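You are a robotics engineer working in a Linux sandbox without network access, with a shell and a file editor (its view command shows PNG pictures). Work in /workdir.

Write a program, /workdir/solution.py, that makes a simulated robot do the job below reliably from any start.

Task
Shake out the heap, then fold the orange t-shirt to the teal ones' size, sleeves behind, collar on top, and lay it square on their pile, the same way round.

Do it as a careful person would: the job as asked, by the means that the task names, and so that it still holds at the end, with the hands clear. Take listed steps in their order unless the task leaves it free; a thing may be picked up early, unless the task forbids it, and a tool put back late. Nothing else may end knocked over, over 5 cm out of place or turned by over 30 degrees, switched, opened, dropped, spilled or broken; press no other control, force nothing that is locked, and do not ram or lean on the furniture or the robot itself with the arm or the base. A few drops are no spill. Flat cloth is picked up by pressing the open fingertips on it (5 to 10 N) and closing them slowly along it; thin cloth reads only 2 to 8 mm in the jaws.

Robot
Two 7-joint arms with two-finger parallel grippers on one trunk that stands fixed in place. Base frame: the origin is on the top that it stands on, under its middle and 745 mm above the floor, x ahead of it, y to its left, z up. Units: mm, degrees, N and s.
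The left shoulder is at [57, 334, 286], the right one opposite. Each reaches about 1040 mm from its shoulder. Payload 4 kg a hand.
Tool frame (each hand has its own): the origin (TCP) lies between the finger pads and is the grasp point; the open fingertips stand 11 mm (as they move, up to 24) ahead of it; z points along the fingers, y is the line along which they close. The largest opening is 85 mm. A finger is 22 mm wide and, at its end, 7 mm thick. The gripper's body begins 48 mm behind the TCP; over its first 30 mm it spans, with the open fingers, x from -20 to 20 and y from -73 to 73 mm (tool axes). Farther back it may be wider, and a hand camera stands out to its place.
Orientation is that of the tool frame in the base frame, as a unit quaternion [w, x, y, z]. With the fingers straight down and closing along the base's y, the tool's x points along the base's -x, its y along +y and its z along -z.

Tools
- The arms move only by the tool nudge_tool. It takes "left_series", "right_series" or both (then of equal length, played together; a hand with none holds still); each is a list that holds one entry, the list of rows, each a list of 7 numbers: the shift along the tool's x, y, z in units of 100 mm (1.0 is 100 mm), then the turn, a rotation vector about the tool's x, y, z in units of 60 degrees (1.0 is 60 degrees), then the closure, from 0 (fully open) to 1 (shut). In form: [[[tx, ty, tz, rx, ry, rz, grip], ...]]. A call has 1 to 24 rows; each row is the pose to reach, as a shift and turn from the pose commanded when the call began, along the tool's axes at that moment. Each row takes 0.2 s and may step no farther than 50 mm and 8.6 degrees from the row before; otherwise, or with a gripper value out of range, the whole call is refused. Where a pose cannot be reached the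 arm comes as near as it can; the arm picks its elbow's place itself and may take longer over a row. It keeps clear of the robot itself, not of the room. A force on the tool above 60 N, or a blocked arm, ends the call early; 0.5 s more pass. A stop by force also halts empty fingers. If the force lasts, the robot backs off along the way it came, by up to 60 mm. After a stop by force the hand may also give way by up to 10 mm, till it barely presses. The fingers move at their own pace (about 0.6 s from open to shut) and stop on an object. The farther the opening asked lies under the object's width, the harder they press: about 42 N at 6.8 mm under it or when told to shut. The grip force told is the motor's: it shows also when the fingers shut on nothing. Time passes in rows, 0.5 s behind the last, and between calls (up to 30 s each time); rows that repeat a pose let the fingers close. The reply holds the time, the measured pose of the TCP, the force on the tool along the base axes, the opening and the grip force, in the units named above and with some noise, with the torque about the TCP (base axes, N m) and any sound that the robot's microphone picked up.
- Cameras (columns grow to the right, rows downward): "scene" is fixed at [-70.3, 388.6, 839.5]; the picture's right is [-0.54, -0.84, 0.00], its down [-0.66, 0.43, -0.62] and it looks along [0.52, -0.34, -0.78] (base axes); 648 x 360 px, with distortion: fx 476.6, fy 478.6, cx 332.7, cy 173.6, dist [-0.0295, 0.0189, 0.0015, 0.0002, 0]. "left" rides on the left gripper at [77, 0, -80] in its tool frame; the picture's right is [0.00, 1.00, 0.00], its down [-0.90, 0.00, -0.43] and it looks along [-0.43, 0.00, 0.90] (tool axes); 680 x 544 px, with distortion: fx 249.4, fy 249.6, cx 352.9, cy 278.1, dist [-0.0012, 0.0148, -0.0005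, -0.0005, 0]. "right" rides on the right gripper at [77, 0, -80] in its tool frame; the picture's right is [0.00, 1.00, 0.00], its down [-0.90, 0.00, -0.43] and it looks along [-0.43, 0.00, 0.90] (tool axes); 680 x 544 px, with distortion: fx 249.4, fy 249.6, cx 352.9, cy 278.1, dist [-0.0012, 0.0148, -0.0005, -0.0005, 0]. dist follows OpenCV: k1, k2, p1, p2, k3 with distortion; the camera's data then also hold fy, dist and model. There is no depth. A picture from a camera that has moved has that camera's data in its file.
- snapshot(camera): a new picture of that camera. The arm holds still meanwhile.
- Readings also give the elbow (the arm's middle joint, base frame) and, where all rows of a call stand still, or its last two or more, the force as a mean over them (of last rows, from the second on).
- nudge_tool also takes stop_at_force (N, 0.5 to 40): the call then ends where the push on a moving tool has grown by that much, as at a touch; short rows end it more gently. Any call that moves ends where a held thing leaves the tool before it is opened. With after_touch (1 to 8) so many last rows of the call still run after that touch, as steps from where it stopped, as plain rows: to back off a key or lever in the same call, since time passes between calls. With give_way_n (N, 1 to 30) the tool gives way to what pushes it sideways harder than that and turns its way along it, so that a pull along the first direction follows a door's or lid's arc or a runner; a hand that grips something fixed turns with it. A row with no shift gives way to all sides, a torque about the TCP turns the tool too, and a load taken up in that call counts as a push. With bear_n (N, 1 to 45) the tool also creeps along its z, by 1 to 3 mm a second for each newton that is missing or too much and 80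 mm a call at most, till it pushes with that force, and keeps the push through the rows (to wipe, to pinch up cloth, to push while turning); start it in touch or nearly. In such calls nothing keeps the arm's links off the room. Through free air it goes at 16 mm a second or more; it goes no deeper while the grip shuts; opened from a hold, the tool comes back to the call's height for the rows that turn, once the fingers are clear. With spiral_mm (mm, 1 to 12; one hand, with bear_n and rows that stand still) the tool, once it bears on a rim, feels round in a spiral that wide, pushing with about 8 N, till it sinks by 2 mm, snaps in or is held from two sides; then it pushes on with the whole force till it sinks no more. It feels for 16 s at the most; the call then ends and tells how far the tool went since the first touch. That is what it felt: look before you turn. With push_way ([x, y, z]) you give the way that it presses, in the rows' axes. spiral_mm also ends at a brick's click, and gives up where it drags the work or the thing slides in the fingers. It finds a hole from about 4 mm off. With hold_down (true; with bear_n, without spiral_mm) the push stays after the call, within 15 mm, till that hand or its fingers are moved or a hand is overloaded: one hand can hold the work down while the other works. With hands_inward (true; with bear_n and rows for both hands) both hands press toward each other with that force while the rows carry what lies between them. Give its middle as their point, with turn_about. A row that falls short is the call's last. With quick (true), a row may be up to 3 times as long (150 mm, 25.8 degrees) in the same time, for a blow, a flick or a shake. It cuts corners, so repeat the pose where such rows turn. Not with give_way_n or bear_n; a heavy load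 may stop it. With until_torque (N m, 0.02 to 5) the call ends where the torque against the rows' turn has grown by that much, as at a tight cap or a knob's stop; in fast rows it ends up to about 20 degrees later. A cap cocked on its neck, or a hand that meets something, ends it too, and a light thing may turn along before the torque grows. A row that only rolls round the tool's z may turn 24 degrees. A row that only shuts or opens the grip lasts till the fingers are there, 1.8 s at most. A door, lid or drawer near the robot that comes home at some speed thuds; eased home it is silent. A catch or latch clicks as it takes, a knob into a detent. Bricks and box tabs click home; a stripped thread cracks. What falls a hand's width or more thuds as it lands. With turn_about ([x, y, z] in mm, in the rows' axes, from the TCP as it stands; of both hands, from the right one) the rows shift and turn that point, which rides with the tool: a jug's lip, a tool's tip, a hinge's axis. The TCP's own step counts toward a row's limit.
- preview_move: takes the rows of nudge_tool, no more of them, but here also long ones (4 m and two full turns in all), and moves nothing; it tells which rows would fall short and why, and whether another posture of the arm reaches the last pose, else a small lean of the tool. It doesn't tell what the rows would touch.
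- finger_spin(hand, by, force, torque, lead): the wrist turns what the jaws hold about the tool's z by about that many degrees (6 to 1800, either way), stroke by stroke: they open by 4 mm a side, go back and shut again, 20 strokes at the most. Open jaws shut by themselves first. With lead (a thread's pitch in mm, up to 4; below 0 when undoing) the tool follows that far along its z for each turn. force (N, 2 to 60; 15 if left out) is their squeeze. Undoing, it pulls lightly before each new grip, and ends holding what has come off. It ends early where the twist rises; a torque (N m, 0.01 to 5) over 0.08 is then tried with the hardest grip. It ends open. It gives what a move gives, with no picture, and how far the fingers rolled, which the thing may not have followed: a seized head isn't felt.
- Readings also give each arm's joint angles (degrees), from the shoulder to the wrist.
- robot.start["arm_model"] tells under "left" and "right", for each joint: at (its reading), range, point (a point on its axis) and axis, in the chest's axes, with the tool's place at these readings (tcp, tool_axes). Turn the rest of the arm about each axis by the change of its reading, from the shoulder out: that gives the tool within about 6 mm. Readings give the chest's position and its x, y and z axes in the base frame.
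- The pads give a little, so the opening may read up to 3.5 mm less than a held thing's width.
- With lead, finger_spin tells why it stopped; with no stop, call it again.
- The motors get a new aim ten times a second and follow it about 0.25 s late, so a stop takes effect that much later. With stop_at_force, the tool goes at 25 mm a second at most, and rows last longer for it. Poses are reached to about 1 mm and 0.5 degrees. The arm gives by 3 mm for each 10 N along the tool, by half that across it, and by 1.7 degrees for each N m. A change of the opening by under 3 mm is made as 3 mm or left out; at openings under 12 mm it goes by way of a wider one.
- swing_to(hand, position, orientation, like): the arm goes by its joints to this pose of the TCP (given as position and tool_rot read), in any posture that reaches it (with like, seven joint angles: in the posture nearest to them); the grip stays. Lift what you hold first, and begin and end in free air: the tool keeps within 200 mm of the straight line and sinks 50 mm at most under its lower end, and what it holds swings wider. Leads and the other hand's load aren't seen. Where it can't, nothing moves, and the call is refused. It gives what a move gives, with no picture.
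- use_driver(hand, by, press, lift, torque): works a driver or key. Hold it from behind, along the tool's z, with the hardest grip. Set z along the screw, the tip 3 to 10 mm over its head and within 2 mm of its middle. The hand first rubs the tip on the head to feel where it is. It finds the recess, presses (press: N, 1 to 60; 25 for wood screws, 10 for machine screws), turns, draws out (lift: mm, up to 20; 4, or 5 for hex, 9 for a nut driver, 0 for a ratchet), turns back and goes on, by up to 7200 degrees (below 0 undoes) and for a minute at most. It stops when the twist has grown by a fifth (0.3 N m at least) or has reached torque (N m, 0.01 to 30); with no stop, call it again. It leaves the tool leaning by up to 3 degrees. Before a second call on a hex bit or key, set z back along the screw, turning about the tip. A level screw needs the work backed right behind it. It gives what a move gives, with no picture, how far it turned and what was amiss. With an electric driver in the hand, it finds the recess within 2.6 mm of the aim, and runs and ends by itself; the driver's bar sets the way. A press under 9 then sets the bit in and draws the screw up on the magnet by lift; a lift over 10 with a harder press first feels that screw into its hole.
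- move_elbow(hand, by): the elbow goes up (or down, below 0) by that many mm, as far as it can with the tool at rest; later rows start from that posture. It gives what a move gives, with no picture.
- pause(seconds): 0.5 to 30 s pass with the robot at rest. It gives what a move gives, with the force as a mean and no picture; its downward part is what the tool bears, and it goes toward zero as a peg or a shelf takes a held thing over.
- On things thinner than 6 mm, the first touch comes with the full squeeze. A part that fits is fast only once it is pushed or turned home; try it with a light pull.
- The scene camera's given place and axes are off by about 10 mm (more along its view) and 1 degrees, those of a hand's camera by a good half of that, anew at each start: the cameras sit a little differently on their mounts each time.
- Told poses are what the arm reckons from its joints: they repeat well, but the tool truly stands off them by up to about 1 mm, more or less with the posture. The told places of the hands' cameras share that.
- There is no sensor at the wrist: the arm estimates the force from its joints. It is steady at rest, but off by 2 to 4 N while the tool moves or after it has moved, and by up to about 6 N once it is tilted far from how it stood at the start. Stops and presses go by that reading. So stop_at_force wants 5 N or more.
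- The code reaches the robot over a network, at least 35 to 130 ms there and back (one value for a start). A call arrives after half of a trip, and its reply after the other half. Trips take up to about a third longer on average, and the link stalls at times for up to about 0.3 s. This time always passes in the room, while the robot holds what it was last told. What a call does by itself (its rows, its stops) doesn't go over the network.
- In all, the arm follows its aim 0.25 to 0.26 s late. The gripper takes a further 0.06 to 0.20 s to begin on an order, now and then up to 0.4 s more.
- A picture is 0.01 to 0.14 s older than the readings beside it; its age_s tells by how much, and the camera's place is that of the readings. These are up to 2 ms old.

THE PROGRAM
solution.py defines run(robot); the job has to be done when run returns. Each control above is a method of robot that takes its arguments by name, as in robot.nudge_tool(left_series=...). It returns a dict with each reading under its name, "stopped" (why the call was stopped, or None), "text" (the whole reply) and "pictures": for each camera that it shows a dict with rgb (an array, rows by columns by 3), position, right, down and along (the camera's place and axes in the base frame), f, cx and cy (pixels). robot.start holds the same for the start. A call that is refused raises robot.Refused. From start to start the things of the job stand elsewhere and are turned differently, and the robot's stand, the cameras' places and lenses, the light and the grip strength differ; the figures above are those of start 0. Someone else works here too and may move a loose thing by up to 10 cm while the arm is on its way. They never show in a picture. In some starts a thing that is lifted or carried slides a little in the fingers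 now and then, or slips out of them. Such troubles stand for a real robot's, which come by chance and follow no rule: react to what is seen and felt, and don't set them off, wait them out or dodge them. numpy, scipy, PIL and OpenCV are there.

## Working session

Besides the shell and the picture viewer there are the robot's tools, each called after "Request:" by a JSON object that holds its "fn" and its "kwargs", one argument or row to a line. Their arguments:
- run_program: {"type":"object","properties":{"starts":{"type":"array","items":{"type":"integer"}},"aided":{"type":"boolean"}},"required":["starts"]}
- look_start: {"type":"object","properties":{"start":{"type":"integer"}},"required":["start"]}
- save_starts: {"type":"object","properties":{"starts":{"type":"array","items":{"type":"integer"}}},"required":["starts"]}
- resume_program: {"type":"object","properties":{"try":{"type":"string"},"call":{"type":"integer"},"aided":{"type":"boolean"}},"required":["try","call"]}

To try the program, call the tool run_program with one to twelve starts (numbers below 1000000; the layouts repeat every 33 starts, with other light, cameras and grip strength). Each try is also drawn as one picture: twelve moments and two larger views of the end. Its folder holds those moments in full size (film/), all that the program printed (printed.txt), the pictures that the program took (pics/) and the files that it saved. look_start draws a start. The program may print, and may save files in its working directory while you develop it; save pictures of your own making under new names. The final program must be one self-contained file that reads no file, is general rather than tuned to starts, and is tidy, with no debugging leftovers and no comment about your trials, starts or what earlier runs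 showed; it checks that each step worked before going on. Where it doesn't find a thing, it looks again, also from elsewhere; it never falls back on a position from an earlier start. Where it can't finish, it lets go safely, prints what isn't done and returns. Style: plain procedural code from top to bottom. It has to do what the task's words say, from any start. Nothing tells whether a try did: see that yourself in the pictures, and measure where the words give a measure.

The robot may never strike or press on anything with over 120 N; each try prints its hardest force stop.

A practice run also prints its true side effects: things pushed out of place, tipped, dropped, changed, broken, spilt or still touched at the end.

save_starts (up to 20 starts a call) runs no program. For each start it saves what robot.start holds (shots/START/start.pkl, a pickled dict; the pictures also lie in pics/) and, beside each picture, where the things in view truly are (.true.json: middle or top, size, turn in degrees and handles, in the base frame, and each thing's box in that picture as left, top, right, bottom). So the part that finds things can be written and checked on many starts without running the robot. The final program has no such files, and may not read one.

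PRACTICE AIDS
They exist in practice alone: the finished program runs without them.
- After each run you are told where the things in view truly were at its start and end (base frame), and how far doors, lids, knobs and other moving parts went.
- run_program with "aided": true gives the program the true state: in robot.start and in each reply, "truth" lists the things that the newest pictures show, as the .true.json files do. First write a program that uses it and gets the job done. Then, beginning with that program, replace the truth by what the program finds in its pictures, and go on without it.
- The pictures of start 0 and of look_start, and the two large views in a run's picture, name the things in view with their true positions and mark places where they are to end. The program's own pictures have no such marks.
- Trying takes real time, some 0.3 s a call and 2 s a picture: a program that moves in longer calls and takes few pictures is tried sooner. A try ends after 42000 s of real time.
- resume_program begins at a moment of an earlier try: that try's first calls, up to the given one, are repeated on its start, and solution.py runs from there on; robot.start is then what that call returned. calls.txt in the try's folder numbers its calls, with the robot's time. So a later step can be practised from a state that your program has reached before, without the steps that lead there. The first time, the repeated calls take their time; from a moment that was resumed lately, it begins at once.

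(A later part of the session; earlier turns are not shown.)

```bash
cd /workdir && ls -la . src dev runs | head -150
```

```text
.:
total 108
drwxr-xr-x  9 agent agent  4096 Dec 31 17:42 .
drwxr-xr-x 22 root  root   4096 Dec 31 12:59 ..
drwxr-xr-x  2 agent agent  4096 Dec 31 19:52 __pycache__
drwxr-xr-x  2 agent agent  4096 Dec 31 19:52 dev
-rw-r--r--  1 agent agent     0 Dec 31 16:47 log.txt
drwxr-xr-x  2 agent agent  4096 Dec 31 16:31 pics
drwxr-xr-x 50 agent agent  4096 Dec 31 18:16 runs
drwxr-xr-x 37 agent agent  4096 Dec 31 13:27 shots
-rw-r--r--  1 agent agent 59709 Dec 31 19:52 solution.py
drwxr-xr-x  2 agent agent  4096 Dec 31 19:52 src
drwxr-xr-x  3 agent agent  4096 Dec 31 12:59 start0

dev:
total 204
drwxr-xr-x 2 agent agent  4096 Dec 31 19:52 .
drwxr-xr-x 9 agent agent  4096 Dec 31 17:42 ..
-rw-r--r-- 1 agent agent  2985 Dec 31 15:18 act.py
-rw-r--r-- 1 agent agent  1346 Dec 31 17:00 c1.py
-rw-r--r-- 1 agent agent   616 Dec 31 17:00 c2.py
-rw-r--r-- 1 agent agent   778 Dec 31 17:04 c3.py
-rw-r--r-- 1 agent agent   795 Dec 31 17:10 c4.py
-rw-r--r-- 1 agent agent   714 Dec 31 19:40 c5.py
-rw-r--r-- 1 agent agent  1461 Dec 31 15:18 dry.py
-rw-r--r-- 1 agent agent  5876 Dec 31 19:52 dry2.py
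-rw-r--r-- 1 agent agent   581 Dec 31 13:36 e1.py
-rw-r--r-- 1 agent agent  2107 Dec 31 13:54 e2.py
-rw-r--r-- 1 agent agent  1963 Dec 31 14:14 e3.py
-rw-r--r-- 1 agent agent  2599 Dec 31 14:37 e4.py
-rw-r--r-- 1 agent agent  4957 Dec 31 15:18 e5.py
-rw-r--r-- 1 agent agent 11614 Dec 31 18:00 e6.py
-rw-r--r-- 1 agent agent  3086 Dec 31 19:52 e7.py
-rw-r--r-- 1 agent agent  1206 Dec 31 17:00 env.py
-rw-r--r-- 1 agent agent  1730 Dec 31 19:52 hook.py
-rw-r--r-- 1 agent agent  1642 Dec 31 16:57 k1.py
-rw-r--r-- 1 agent agent  1634 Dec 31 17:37 k2.py
-rw-r--r-- 1 agent agent   712 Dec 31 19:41 k3.py
-rw-r--r-- 1 agent agent  4982 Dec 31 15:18 lay.py
-rw-r--r-- 1 agent agent  4982 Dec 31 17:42 lay2.py
-rw-r--r-- 1 agent agent  4971 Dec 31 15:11 layouts.json
-rw-r--r-- 1 agent agent  4383 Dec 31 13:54 lib0.py
-rw-r--r-- 1 agent agent  5215 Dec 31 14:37 lib1.py
-rwxr-xr-x 1 agent agent    55 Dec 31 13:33 mk.sh
-rwxr-xr-x 1 agent agent   235 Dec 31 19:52 mk2.sh
-rw-r--r-- 1 agent agent  8059 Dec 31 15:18 plan.py
-rw-r--r-- 1 agent agent   902 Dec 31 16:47 s1.py
-rw-r--r-- 1 agent agent  1306 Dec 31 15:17 t1.py
-rw-r--r-- 1 agent agent  2576 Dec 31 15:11 tables.py
-rw-r--r-- 1 agent agent  1207 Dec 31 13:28 util.py
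-rw-r--r-- 1 agent agent  1123 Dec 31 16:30 v1.py
-rw-r--r-- 1 agent agent   834 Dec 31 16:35 v2.py
-rw-r--r-- 1 agent agent   473 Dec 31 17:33 v3.py
-rw-r--r-- 1 agent agent  1053 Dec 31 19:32 v4.py
-rw-r--r-- 1 agent agent  1293 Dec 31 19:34 v5.py
-rw-r--r-- 1 agent agent   558 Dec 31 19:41 v6.py
-rw-r--r-- 1 agent agent  1285 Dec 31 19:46 v7.py

runs:
total 200
drwxr-xr-x 50 agent agent 4096 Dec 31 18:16 .
drwxr-xr-x  9 agent agent 4096 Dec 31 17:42 ..
drwxr-xr-x  3 agent agent 4096 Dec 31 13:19 002_start1
drwxr-xr-x  4 agent agent 4096 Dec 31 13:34 004_start1
drwxr-xr-x  4 agent agent 4096 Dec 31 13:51 005_start1
drwxr-xr-x  4 agent agent 4096 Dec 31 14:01 006_start21
drwxr-xr-x  4 agent agent 4096 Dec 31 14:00 006_start28
drwxr-xr-x  4 agent agent 4096 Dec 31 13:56 006_start29
drwxr-xr-x  4 agent agent 4096 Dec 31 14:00 006_start8
drwxr-xr-x  4 agent agent 4096 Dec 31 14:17 007_start8
drwxr-xr-x  4 agent agent 4096 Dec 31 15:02 008_start21
drwxr-xr-x  4 agent agent 4096 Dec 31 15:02 008_start28
drwxr-xr-x  4 agent agent 4096 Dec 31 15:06 008_start29
drwxr-xr-x  4 agent agent 4096 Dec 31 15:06 008_start8
drwxr-xr-x  4 agent agent 4096 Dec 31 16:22 009_start1
drwxr-xr-x  4 agent agent 4096 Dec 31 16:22 009_start13
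drwxr-xr-x  4 agent agent 4096 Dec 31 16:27 009_start14
drwxr-xr-x  4 agent agent 4096 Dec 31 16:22 009_start16
drwxr-xr-x  4 agent agent 4096 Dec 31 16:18 009_start19
drwxr-xr-x  4 agent agent 4096 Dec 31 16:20 009_start21
drwxr-xr-x  4 agent agent 4096 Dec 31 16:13 009_start24
drwxr-xr-x  4 agent agent 4096 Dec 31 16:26 009_start28
drwxr-xr-x  4 agent agent 4096 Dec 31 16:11 009_start29
drwxr-xr-x  4 agent agent 4096 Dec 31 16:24 009_start30
drwxr-xr-x  4 agent agent 4096 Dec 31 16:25 009_start6
drwxr-xr-x  4 agent agent 4096 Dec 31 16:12 009_start8
drwxr-xr-x  4 agent agent 4096 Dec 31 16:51 010_start0
drwxr-xr-x  4 agent agent 4096 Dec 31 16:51 010_start10
drwxr-xr-x  4 agent agent 4096 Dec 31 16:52 010_start13
drwxr-xr-x  4 agent agent 4096 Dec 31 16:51 010_start15
drwxr-xr-x  4 agent agent 4096 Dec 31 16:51 010_start18
drwxr-xr-x  4 agent agent 4096 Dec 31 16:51 010_start2
drwxr-xr-x  4 agent agent 4096 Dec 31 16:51 010_start20
drwxr-xr-x  4 agent agent 4096 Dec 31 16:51 010_start21
drwxr-xr-x  4 agent agent 4096 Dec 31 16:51 010_start22
drwxr-xr-x  4 agent agent 4096 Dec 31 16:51 010_start27
drwxr-xr-x  4 agent agent 4096 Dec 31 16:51 010_start32
drwxr-xr-x  4 agent agent 4096 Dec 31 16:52 010_start8
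drwxr-xr-x  4 agent agent 4096 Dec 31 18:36 011_start66
drwxr-xr-x  4 agent agent 4096 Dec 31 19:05 011_start67
drwxr-xr-x  4 agent agent 4096 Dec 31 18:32 011_start68
drwxr-xr-x  4 agent agent 4096 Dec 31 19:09 011_start72
drwxr-xr-x  4 agent agent 4096 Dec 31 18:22 011_start74
drwxr-xr-x  4 agent agent 4096 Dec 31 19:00 011_start76
drwxr-xr-x  4 agent agent 4096 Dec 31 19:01 011_start77
drwxr-xr-x  4 agent agent 4096 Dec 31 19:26 011_start79
drwxr-xr-x  4 agent agent 4096 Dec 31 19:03 011_start80
drwxr-xr-x  4 agent agent 4096 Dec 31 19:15 011_start82
drwxr-xr-x  4 agent agent 4096 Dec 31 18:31 011_start85
drwxr-xr-x  4 agent agent 4096 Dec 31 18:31 011_start87

src:
total 72
drwxr-xr-x 2 agent agent  4096 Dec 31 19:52 .
drwxr-xr-x 9 agent agent  4096 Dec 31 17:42 ..
-rw-r--r-- 1 agent agent  6706 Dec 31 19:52 a_motion.py
-rw-r--r-- 1 agent agent 12600 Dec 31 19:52 b_plan.py
-rw-r--r-- 1 agent agent 12336 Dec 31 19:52 c_see.py
-rw-r--r-- 1 agent agent  8808 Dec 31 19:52 d_steps.py
-rw-r--r-- 1 agent agent  9461 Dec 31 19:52 e_cloth.py
```

```bash
cd /workdir && cat src/a_motion.py src/b_plan.py
```

```text
"""Shake out a heaped t-shirt, fold it and lay it on a pile of folded ones, with two arms.

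A hand's pose is seven numbers: x, y, z of the shut fingertips, yaw, the wrist's lean toward x and toward y,
and the opening. At yaw 0 the fingers close along y. A "way" is a heading in the table's plane; "along" and
"across" (to the left) are measured from it. Units are mm and degrees.
"""
import cv2
import numpy as np
from scipy import ndimage
from scipy.optimize import least_squares
from scipy.spatial.transform import Rotation as Rot

HANDS = ("left", "right")
SIDES = (1, -1)
SHOULDERS = np.array([[60.0, 330.0, 286.0], [60.0, -330.0, 286.0]])
UPPER_ARM, FOREARM, HAND, TIP = 421.0, 314.0, 309.5, 24.4

# The robot, its last readings, the hands' aims, and what has been found of the room.
S = {}


class Setback(Exception):
    """A step did not go as it should."""


# ---------------------------------------------------------------- geometry

def unit(way):
    return np.array([np.cos(np.radians(way)), np.sin(np.radians(way))])


def axes(way):
    return np.array([unit(way), unit(way + 90)])


def heading(v):
    return np.degrees(np.arctan2(v[..., 1], v[..., 0]))


def wrap(angle):
    return (angle + 180) % 360 - 180


def length(v):
    return np.linalg.norm(v, axis=-1)


def box_distance(points, centre, way, half):
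    """Signed distance in the plane from points to a rectangle."""
    beyond = np.abs(local(points[..., :2], centre, way)) - half
    return length(np.maximum(beyond, 0)) + np.minimum(beyond.max(-1), 0)


def past_edges(points):
    """How far points lie beyond each of the table's edges."""
    return points[..., :2] @ unit(S["table"][0]) - S["table"][1]


def out_of_bounds(points):
    """The room is not surveyed, so the arms reach out past the table only toward the front and the left."""
    return (past_edges(points) - np.where(np.abs(wrap(S["table"][0] - 25)) < 85, 220, 15)).max(-1)


def local(points, origin, way):
    return (points - origin) @ axes(way).T


def frame(origin, way):
    """A function that makes poses from measures along and across a way."""
    def pose(along, across, z, yaw=0, opening=0, lean=(0, 0)):
        return np.array([*(origin + (along, across) @ axes(way)), z, way + yaw, *(lean @ axes(way)), opening], float)
    return pose


def orient(q):
    lean = Rot.from_rotvec([-q[5], q[4], 0], degrees=True)
    return lean * Rot.from_euler("z", q[3], degrees=True) * Rot.from_quat([0, 1, 0, 0])


def behind(q, by):
    """The point so far behind the fingertips."""
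    return q[:3] - orient(q).apply([0, 0, by])


def alter(q, by=(0, 0, 0), back=0.0, opening=None):
    return np.array([*(behind(q, back) + by), *q[3:6], q[6] if opening is None else opening])


# ---------------------------------------------------------------- moving

def call(name, **arguments):
    reply = getattr(S["robot"], name)(**arguments)
    if "left_position" in reply:
        S["now"] = reply
    return reply


def reading(k, name):
    return np.array(S["now"][f"{HANDS[k]}_{name}"], float)


def measured(k):
    """The pose of hand k, with the yaw counted on as the last joint has turned."""
    turn = Rot.from_quat(np.roll(reading(k, "tool_rot"), -1))
    up = -turn.apply([0, 0, 1])
    lean = unit(heading(up)) * np.degrees(np.arccos(np.clip(up[2], -1, 1)))
    yaw = heading((Rot.from_rotvec([lean[1], -lean[0], 0], degrees=True) * turn).apply([-1, 0, 0]))
    tcp = reading(k, "position")
    rough = heading(tcp + up * HAND - SHOULDERS[k]) + 180 - SIDES[k] * reading(k, "joint angles")[6]
    return np.array([*(tcp - up * TIP), rough + wrap(yaw - rough), *lean, reading(k, "finger_gap")])


def series(path):
    """The rows that lead both hands through a list of pairs of poses."""
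    rows = {}
    for k, hand in enumerate(HANDS):
        start, into = behind(S["aim"][k], TIP), orient(S["aim"][k]).inv()
        rows[hand + "_series"] = [[
            np.r_[into.apply(behind(q, TIP) - start) / 100, (into * orient(q)).as_rotvec(degrees=True) / 60,
                  np.clip(1 - q[6] / 85, 0, 1)].tolist() for q in np.array(path)[:, k]]]
    return rows


def subdivide(keys, step):
    """Pairs of poses that lead from the hands' aims through some keys, at most step mm apart."""
    path = [S["aim"]]
    for pair in np.array(keys):
        shift = max(length(behind(a, TIP) - behind(b, TIP)) for a, b in zip(pair, path[-1]))
        change = pair - path[-1]
        turn = (np.abs(change[:, 3]) + length(change[:, 4:6])).max()
        rows = int(np.ceil(max(1, shift / step, turn / (20 if step > 49 else 8.3))))
        path += list(np.linspace(path[-1], pair, rows + 1)[1:])
    return np.array(path[1:])


def links(k, joints):
    """The places of an arm's joints and of its TCP, the joints' axes, and the tool's turn."""
    model = S["model"][HANDS[k]]
    points, shafts = np.array([*model["point"], model["tcp"]]) + S["now"]["chest position"], np.array(model["axis"], float)
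    turn = Rot.from_matrix(np.transpose(model["tool_axes"]))
    for i, angle in enumerate(joints - model["at"]):
        bend = Rot.from_rotvec(shafts[i] * angle, degrees=True)
        points[i:], shafts[i:], turn = bend.apply(points[i:] - points[i]) + points[i], bend.apply(shafts[i:]), bend * turn
    return points, shafts, turn


def elbows_clear(keys):
    """Whether the elbows keep within bounds on the way, given that the joints always move as little as they can."""
    for k in (0, 1):
        joints, out = reading(k, "joint angles"), []
        for q in np.repeat(subdivide(keys, 48)[:, k], 2, axis=0):
            points, shafts, turn = links(k, joints)
            miss = np.r_[(behind(q, TIP) - points[7]) / 1000, (orient(q) * turn.inv()).as_rotvec()]
            rates = np.vstack([np.cross(shafts, points[7] - points[:7]).T / 1000, shafts.T])
            joints = joints + np.degrees(np.linalg.lstsq(rates, miss, rcond=0.003)[0])
            out.append(out_of_bounds(points[3]))
        if max(out) > max(-52, out[0] + 5):
            return False
    return True


def track(keys, step=48.0, **options):
    """Move both hands through pairs of poses, by at most step mm a row."""
    if not elbows_clear(keys):
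        raise Setback("an elbow would swing out too far")
    path = subdivide(keys, step)
    for first in range(0, len(path), 24):
        part = path[first:first + 24]
        reply = call("nudge_tool", **series(part), quick=step > 49, **options)
        S["aim"] = part[-1]
        if reply["stopped"] or "out of reach" in reply["text"]:
            S["aim"] = np.array([measured(k) for k in (0, 1)])
            S["aim"][:, 6] *= S["aim"][:, 6] > 18
            raise Setback(reply["stopped"] or "an arm fell short")

# ---------------------------------------------------------------- planning

# Balls that cover a hand: place in the tool frame, share of the opening added to y, radius.
HAND_BALLS = np.array([
    [0, 4, 8, 0.5, 13], [0, -4, 8, -0.5, 13], [0, 12, -25, 0.5, 18], [0, -12, -25, -0.5, 18],
    [0, 38, -58, 0.21, 19], [0, -38, -58, -0.21, 19], [0, 0, -95, 0, 43], [-38, 0, -95, 0, 26],
    [85, 0, -92, 0, 20], [55, 28, -150, 0, 22], [55, -28, -150, 0, 22], [0, 0, -145, 0, 43],
    [0, 0, -200, 0, 43], [0, 0, -255, 0, 48], [0, 0, -HAND, 0, 60]])
RADII = np.r_[HAND_BALLS[:, 4], 46, 46, 48, 66, 52, 52, 52, 52].astype(np.float32)
# Balls that cover the arms' feet and the mast between them.
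POSTS = np.array(
    [[60, s * 330, z, r] for s in SIDES for z, r in ((15, 50), (60, 50), (105, 50), (150, 52), (205, 58), (286, 68))]
    + [[0, 0, 30, 52], [45, 0, 115, 32], [0, 0, 110, 36]]
    + [[35 - 0.21 * z, 0, z, 26] for z in range(160, 800, 55)], np.float32)


def over(x):
    return np.maximum(x, 0) ** 2


def dot(a, b):
    return (a * b).sum(-1)


def distances(a, b):
    return np.sqrt(np.abs(dot(a, a)[..., None] + dot(b, b)[..., None, :] - 2 * a @ np.swapaxes(b, -1, -2)))


def pile_distance(points):
    return box_distance(points, S["pile"]["centre"], S["pile"]["way"], S["pile"]["half"] + 4)


def arm(k, q):
    """For poses of hand k with the elbow up: the balls that cover the arm, its joint angles, and the tool's y."""
    lean = Rot.from_rotvec((q[..., [5, 4, 4]] * [-1, 1, 0]).reshape(-1, 3), degrees=True).as_matrix()
    lean = lean.reshape(*q.shape[:-1], 3, 3)
    c, s = unit(q[..., 3:4])
    x, y, z = -c * lean[..., 0] - s * lean[..., 1], c * lean[..., 1] - s * lean[..., 0], -lean[..., 2]
    hand = (q[..., :3] - TIP * z)[..., None, :] + HAND_BALLS[:, :4] @ np.stack([x, y, z, y * q[..., 6:]], -2)
    reach = hand[..., -1, :] - SHOULDERS[k]
    far, way = length(reach), heading(reach)
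    spread = np.arccos(np.clip((UPPER_ARM ** 2 + far ** 2 - FOREARM ** 2) / (2 * UPPER_ARM * far), -1, 1))
    tilt = np.arctan2(length(reach[..., :2]), reach[..., 2]) - spread
    upper = UPPER_ARM * np.stack([*(np.sin(tilt) * unit(way)), np.cos(tilt)], -1)
    fore, left = (reach - upper) / FOREARM, np.stack([*unit(way + 90), 0 * way], -1)
    links = [upper + fore * t for t in (235, 160, 85)] + [upper * t for t in (1, 0.8, 0.6, 0.4, 0.2)]
    roll = q[..., 3] - way
    roll = roll + wrap(np.degrees(np.arctan2(-dot(fore, y), -dot(fore, x))) - roll)
    bend = [np.degrees(np.arccos(np.clip(dot(fore, v), -1, 1))) for v in (upper / UPPER_ARM, z)]
    twist = np.degrees(np.arctan2(dot(z, left), dot(z, np.cross(left, fore))))
    joints = [-SIDES[k] * way, np.degrees(tilt), 0 * way, bend[0], SIDES[k] * twist, bend[1], SIDES[k] * (180 - roll)]
    return np.concatenate([hand, SHOULDERS[k] + np.stack(links, -2)], -2).astype(np.float32), joints, y


def arm_strain(k, q, margin):
    """An arm's balls, how badly it nears its limits and the things around, and how uneasy the posture is."""
    balls, joints, closing = arm(k, q)
    n = len(HAND_BALLS)
    far = length(balls[..., n - 1, :] - SHOULDERS[k])
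    strain = over(255 + margin - far) + over(far - 712 + margin / 2)
    strain += 16 * over(joints[5] - 110 + margin / 3) + 4 * over(np.abs(joints[6]) - 155 + margin / 2)
    strain += over(RADII[:-4, None] + POSTS[:, 3] + margin - distances(balls[..., :-4, :], POSTS[:, :3])).max(-1).sum(-1)
    strain += over(out_of_bounds(balls[..., :-3, :]) + RADII[:-3] + margin - 12).sum(-1)
    body = balls[..., 2:9, :]
    strain += over(RADII[2:9] + 5 - body[..., 2]).sum(-1)
    if "pile" in S:
        strain += over(RADII[2:9] - np.maximum(pile_distance(body), body[..., 2] - S["pile"]["top"] - 8)).sum(-1)
    # An upright upper arm or a hand that leans out of the arm's plane swivels the elbow; pinching fingers need to be level.
    unease = 0.15 * over(16 - joints[1]) + 6 * margin * np.sin(np.radians(joints[4:6])).prod(0) ** 2
    unease += 6 * (closing[..., 2] * q[..., 6]) ** 2 * ((q[..., 2] < 70) & (q[..., 6] > 38))
    return balls, strain, unease


def crowding(a, b, margin):
    return over(RADII[:, None] + RADII + margin - distances(a, b)).max(-1).sum(-1)


def relax(q, wish, weight, margin, steps):
    """Bend paths (choice, frame, hand, pose) clear of trouble, near their wish; an endless weight pins a value."""
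    free = np.isfinite(weight)
    weight = np.where(free, weight, 0)
    probes = np.vstack([np.zeros(7), np.eye(7)[:6] * 0.5])[:, None, None, :]
    smooth = np.array([0.002, 0.002, 0.002, 0.02, 0.03, 0.03, 0])
    size, last = free * np.array([8, 8, 8, 4, 3, 3, 0.0]), 0
    for _ in range(steps):
        (a, strain_a, unease_a), (b, strain_b, unease_b) = (arm_strain(k, q[:, :, k] + probes, margin) for k in (0, 1))
        cost = np.stack([strain_a + unease_a + crowding(a, b[0], margin), strain_b + unease_b + crowding(a[0], b, margin)], -1)
        off = q - wish
        slope = 2 * weight * off
        slope[..., :6] += np.moveaxis(cost[1:] - cost[0], 0, -1) * 2
        kink = 2 * smooth * np.diff(off, axis=1)
        slope[:, 1:] += kink
        slope[:, :-1] -= kink
        sign = np.sign(slope) * (np.abs(slope) > 0.02)
        size = size * np.where(sign * last < 0, 0.5, np.where(sign * last > 0, 1.15, 1))
        q, last = q - sign * size, sign * (sign * last >= 0)
    between = np.concatenate(np.linspace(q[:, :-1], q[:, 1:], 4)[1:], 1)
    (a, strain_a, unease_a), (b, strain_b, unease_b) = (arm_strain(k, between[:, :, k], margin - 6) for k in (0, 1))
    strain = (strain_a + strain_b + crowding(a, b, margin - 6)).max(1)
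    return q, 5 * strain + (weight * (q - wish) ** 2).sum((1, 2, 3)) + (unease_a + unease_b).sum(1) / 3


def wound(k, poses):
    """Poses with their yaw counted as the last joint allows."""
    middle = heading(poses[:, :3] - SHOULDERS[k]).mean() + 180
    return poses + np.eye(7)[3] * 360 * np.round((middle - poses[:, 3].mean()) / 360)


def plan(path, margin, lead=0, turns=(0,)):
    """Ways to follow a wished path of pairs of poses, best first.

    The hands may lean and yaw. With lead, so many free frames lead to the path; without, the hands go on as
    they stand. With several turns, each hand adds one of them to its yaw, and either may take either part.
    """
    wishes, dislike = [], []
    for order in ([0, 1], [1, 0])[:len(turns)]:
        for turn in [(a, b) for a in turns for b in turns]:
            wish = np.array(path)[:, order]
            wish[..., 3] += turn
            for k in (0, 1):
                if lead:
                    wish[:, k] = wound(k, wish[:, k])
                else:
                    wish[:, k, 3] += 180 * np.round((S["aim"][k, 3] - wish[0, k, 3]) / 180)
            before = np.linspace(S["aim"], wish[0], lead + 2)[:-1]
            for pair in before[1:]:
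                apart = pair[0, :2] - pair[1, :2]
                pair[:, :2] += np.outer(SIDES, unit(heading(apart + (0, 30))) * max(0, 290 - length(apart)) / 2)
            wishes.append(np.concatenate([before, wish]))
            dislike.append(0.1 * np.abs(wish[0, :, 3] - S["aim"][:, 3]).max() + 0.05 * over(wish[0, 1, 1] - wish[0, 0, 1]))
    wish, dislike = np.array(wishes), np.array(dislike)
    weight = np.full(wish.shape[1:], np.inf)
    weight[1:, :, 3:6] = 0.02
    weight[1:][(wish[:, 1:, :, [2, 6]] > (90, 18)).all((0, -1)), :2] = 0.03
    weight[1:lead + 1, :, :4] = 0.002, 0.002, np.inf, 0.005
    upright = wish.copy()
    upright[:, lead + 1:, :, 4:6] = 0
    q, cost = relax(upright, wish, weight, margin, 12)
    best = np.argsort(cost + dislike)[:6]
    q, cost = relax(q[best], wish[best], weight, margin, 26)
    return q[np.argsort(cost + dislike[best]), 1:]


def aside(k, busy):
    """A pose in which hand k waits, clear of the other hand's poses."""
    ways, now = SIDES[k] * np.arange(-20, 101, 10.0), S["aim"][k]
    roll = np.clip(now[3] - heading(now[:3] - SHOULDERS[k]), 60, 300)
    q = np.array([frame(SHOULDERS[k, :2], way)(430, 0, 380, roll, 85) for way in ways])
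    balls, strain, _ = arm_strain(k, q, 40)
    strain += crowding(balls[:, None], arm(1 - k, np.array(busy))[0], 70).max(1)
    return q[np.argmin(strain + 0.1 * length(q[:, :2] - now[:2]))]


def find_room(cloth, weights, pinches, passes, spots, ways, piles):
    """Where cloth, places to pinch and places for the hands to pass fit best on the table.

    piles lists the centre, way and cost of the places that the pile may take. Gives origin, way and pile's place.
    """
    cloth, pinches, passes, spots = np.array(cloth), np.array(pinches), np.array(pinches + passes), spots.reshape(-1, 1, 2)
    body, costs = cloth[weights == 1], []
    for way in ways:
        c, p, h = (spots + points @ axes(way) for points in (cloth, pinches, passes))
        brink = past_edges(p).max(-1)
        cost = 0.5 * over(past_edges(c).max(-1) + 15) @ weights + (2 * over(brink + 35) + 0.02 * over(brink + 110)).sum(1)
        cost += 0.0004 * over(length(h[..., None, :] - SHOULDERS[:, :2]).max(-1) - 690).sum(1)
        middle = spots[:, 0] + (body.max(0) + body.min(0)) / 2 @ axes(way)
        for post, closest, easy in (((20, 0), 90, 150), (SHOULDERS[0, :2], 115, 220), (SHOULDERS[1, :2], 115, 220)):
            cost += 10 * over(62 - box_distance(middle, post, way, np.ptp(body, axis=0) / 2))
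            cost += (4 * over(closest - length(h - post)) + 0.008 * over(easy - length(h - post))).sum(1)
        costs.append(cost + 0.1 * (way - ways.mean()) ** 2)
    costs, best = np.array(costs), (np.inf,)
    i, j = np.nonzero(costs < costs.min() + 9000)
    c, p = (spots[j] + points @ np.moveaxis(axes(ways[i]), 2, 0) for points in (cloth, pinches))
    for n, (centre, way, price) in enumerate(piles):
        left = np.nonzero((costs[i, j] + price < best[0]) & ((length(c.mean(1) - centre) > 270) | (n == 0)))[0]
        if len(left):
            near, pinch = (box_distance(points[left], centre, way, S["pile"]["half"] + 4) for points in (c, p))
            cost = (0.05 * over(90 - near) + 0.7 * over(30 - near)) @ weights + 0.3 * over(80 - pinch).sum(1)
            cost += costs[i[left], j[left]] + price
            best = min(best, (cost.min(), left[cost.argmin()], n))
    return spots[j[best[1]], 0], ways[i[best[1]]], piles[best[2]]


def pile_places(heap=None):
    """Where the pile stands, and the places on the table to which its tray may be slid away from a heap."""
    pile = S["pile"]
    places = [(pile["centre"], pile["way"], 0)]
    square = pile["way"] + np.clip((S["table"][0][0] - pile["way"] + 45) % 90 - 45, -22, 22)
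    for way in (pile["way"], square) if heap is not None else ():
        for centre in grid(pile["centre"], S["table"][0][0], 220, 220, 20).reshape(-1, 2):
            shift, half = length(centre - pile["centre"]), pile["half"] + 36
            corners = centre + half * [(1, 1), (1, -1), (-1, 1), (-1, -1)] @ axes(way)
            clear = past_edges(corners).max() < 5 and box_distance(POSTS[:13], centre, way, half).min() > 115
            if clear and 30 < shift < 230 and (centre - pile["centre"]) @ (pile["centre"] - heap) > 0:
                places.append((centre, way, 900 + 2.5 * shift + 3 * abs(way - pile["way"])))
    return places


def flat_room(heap=None, run=(60, 480)):
    """Room for the flat shirt, from the middle of its hem toward its collar."""
    body = [(a, b) for a in np.linspace(0, 370, 8) for b in (-158, 0, 158)] + [(a, s * 70) for a in (0, 405) for s in SIDES]
    sleeves = [(a, s * 195) for a in (240, 330) for s in SIDES]
    pinches = [(a, s * b) for a, b in ((15, 148), (300, 190), (385, 75)) for s in SIDES]
    passes = [(a, s * 145) for a in range(*run, 45) for s in SIDES] + [(min(15, run[0]), b) for b in (-90, -30, 30, 90)]
    spots, ways = grid(np.array([200, -20]), 0, 240, 300, 10), 0.6 * S["table"][0][0] + np.arange(-35, 36, 5)
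    return find_room(body + sleeves, np.r_[np.ones(len(body)), [0.5] * 4], pinches, passes, spots, ways, pile_places(heap))


def spread_room(span):
    """Room to lay out a shirt that hangs from hands so far apart, from the middle of its lower edge."""
    body = [(a, b) for a in (0, 60, 130, 250) for b in (-158, 0, 158)]
    passes = [(a, s * np.interp(a, (20, 160), (span, min(span, 370))) / 2) for a in range(-50, 260, 50) for s in SIDES]
    passes += [(-50, b) for b in (-150, -75, 0, 75, 150)]
    hem, way = S["room"]
    spots, ways = grid(hem + 110 * unit(way), way, 90, 60, 10), way + np.arange(-20, 21, 5)
    return find_room(body, np.repeat([1, 1, 1, 0.4], 3), [(15, 150), (15, -150)], passes, spots, ways, pile_places())[:2]
```

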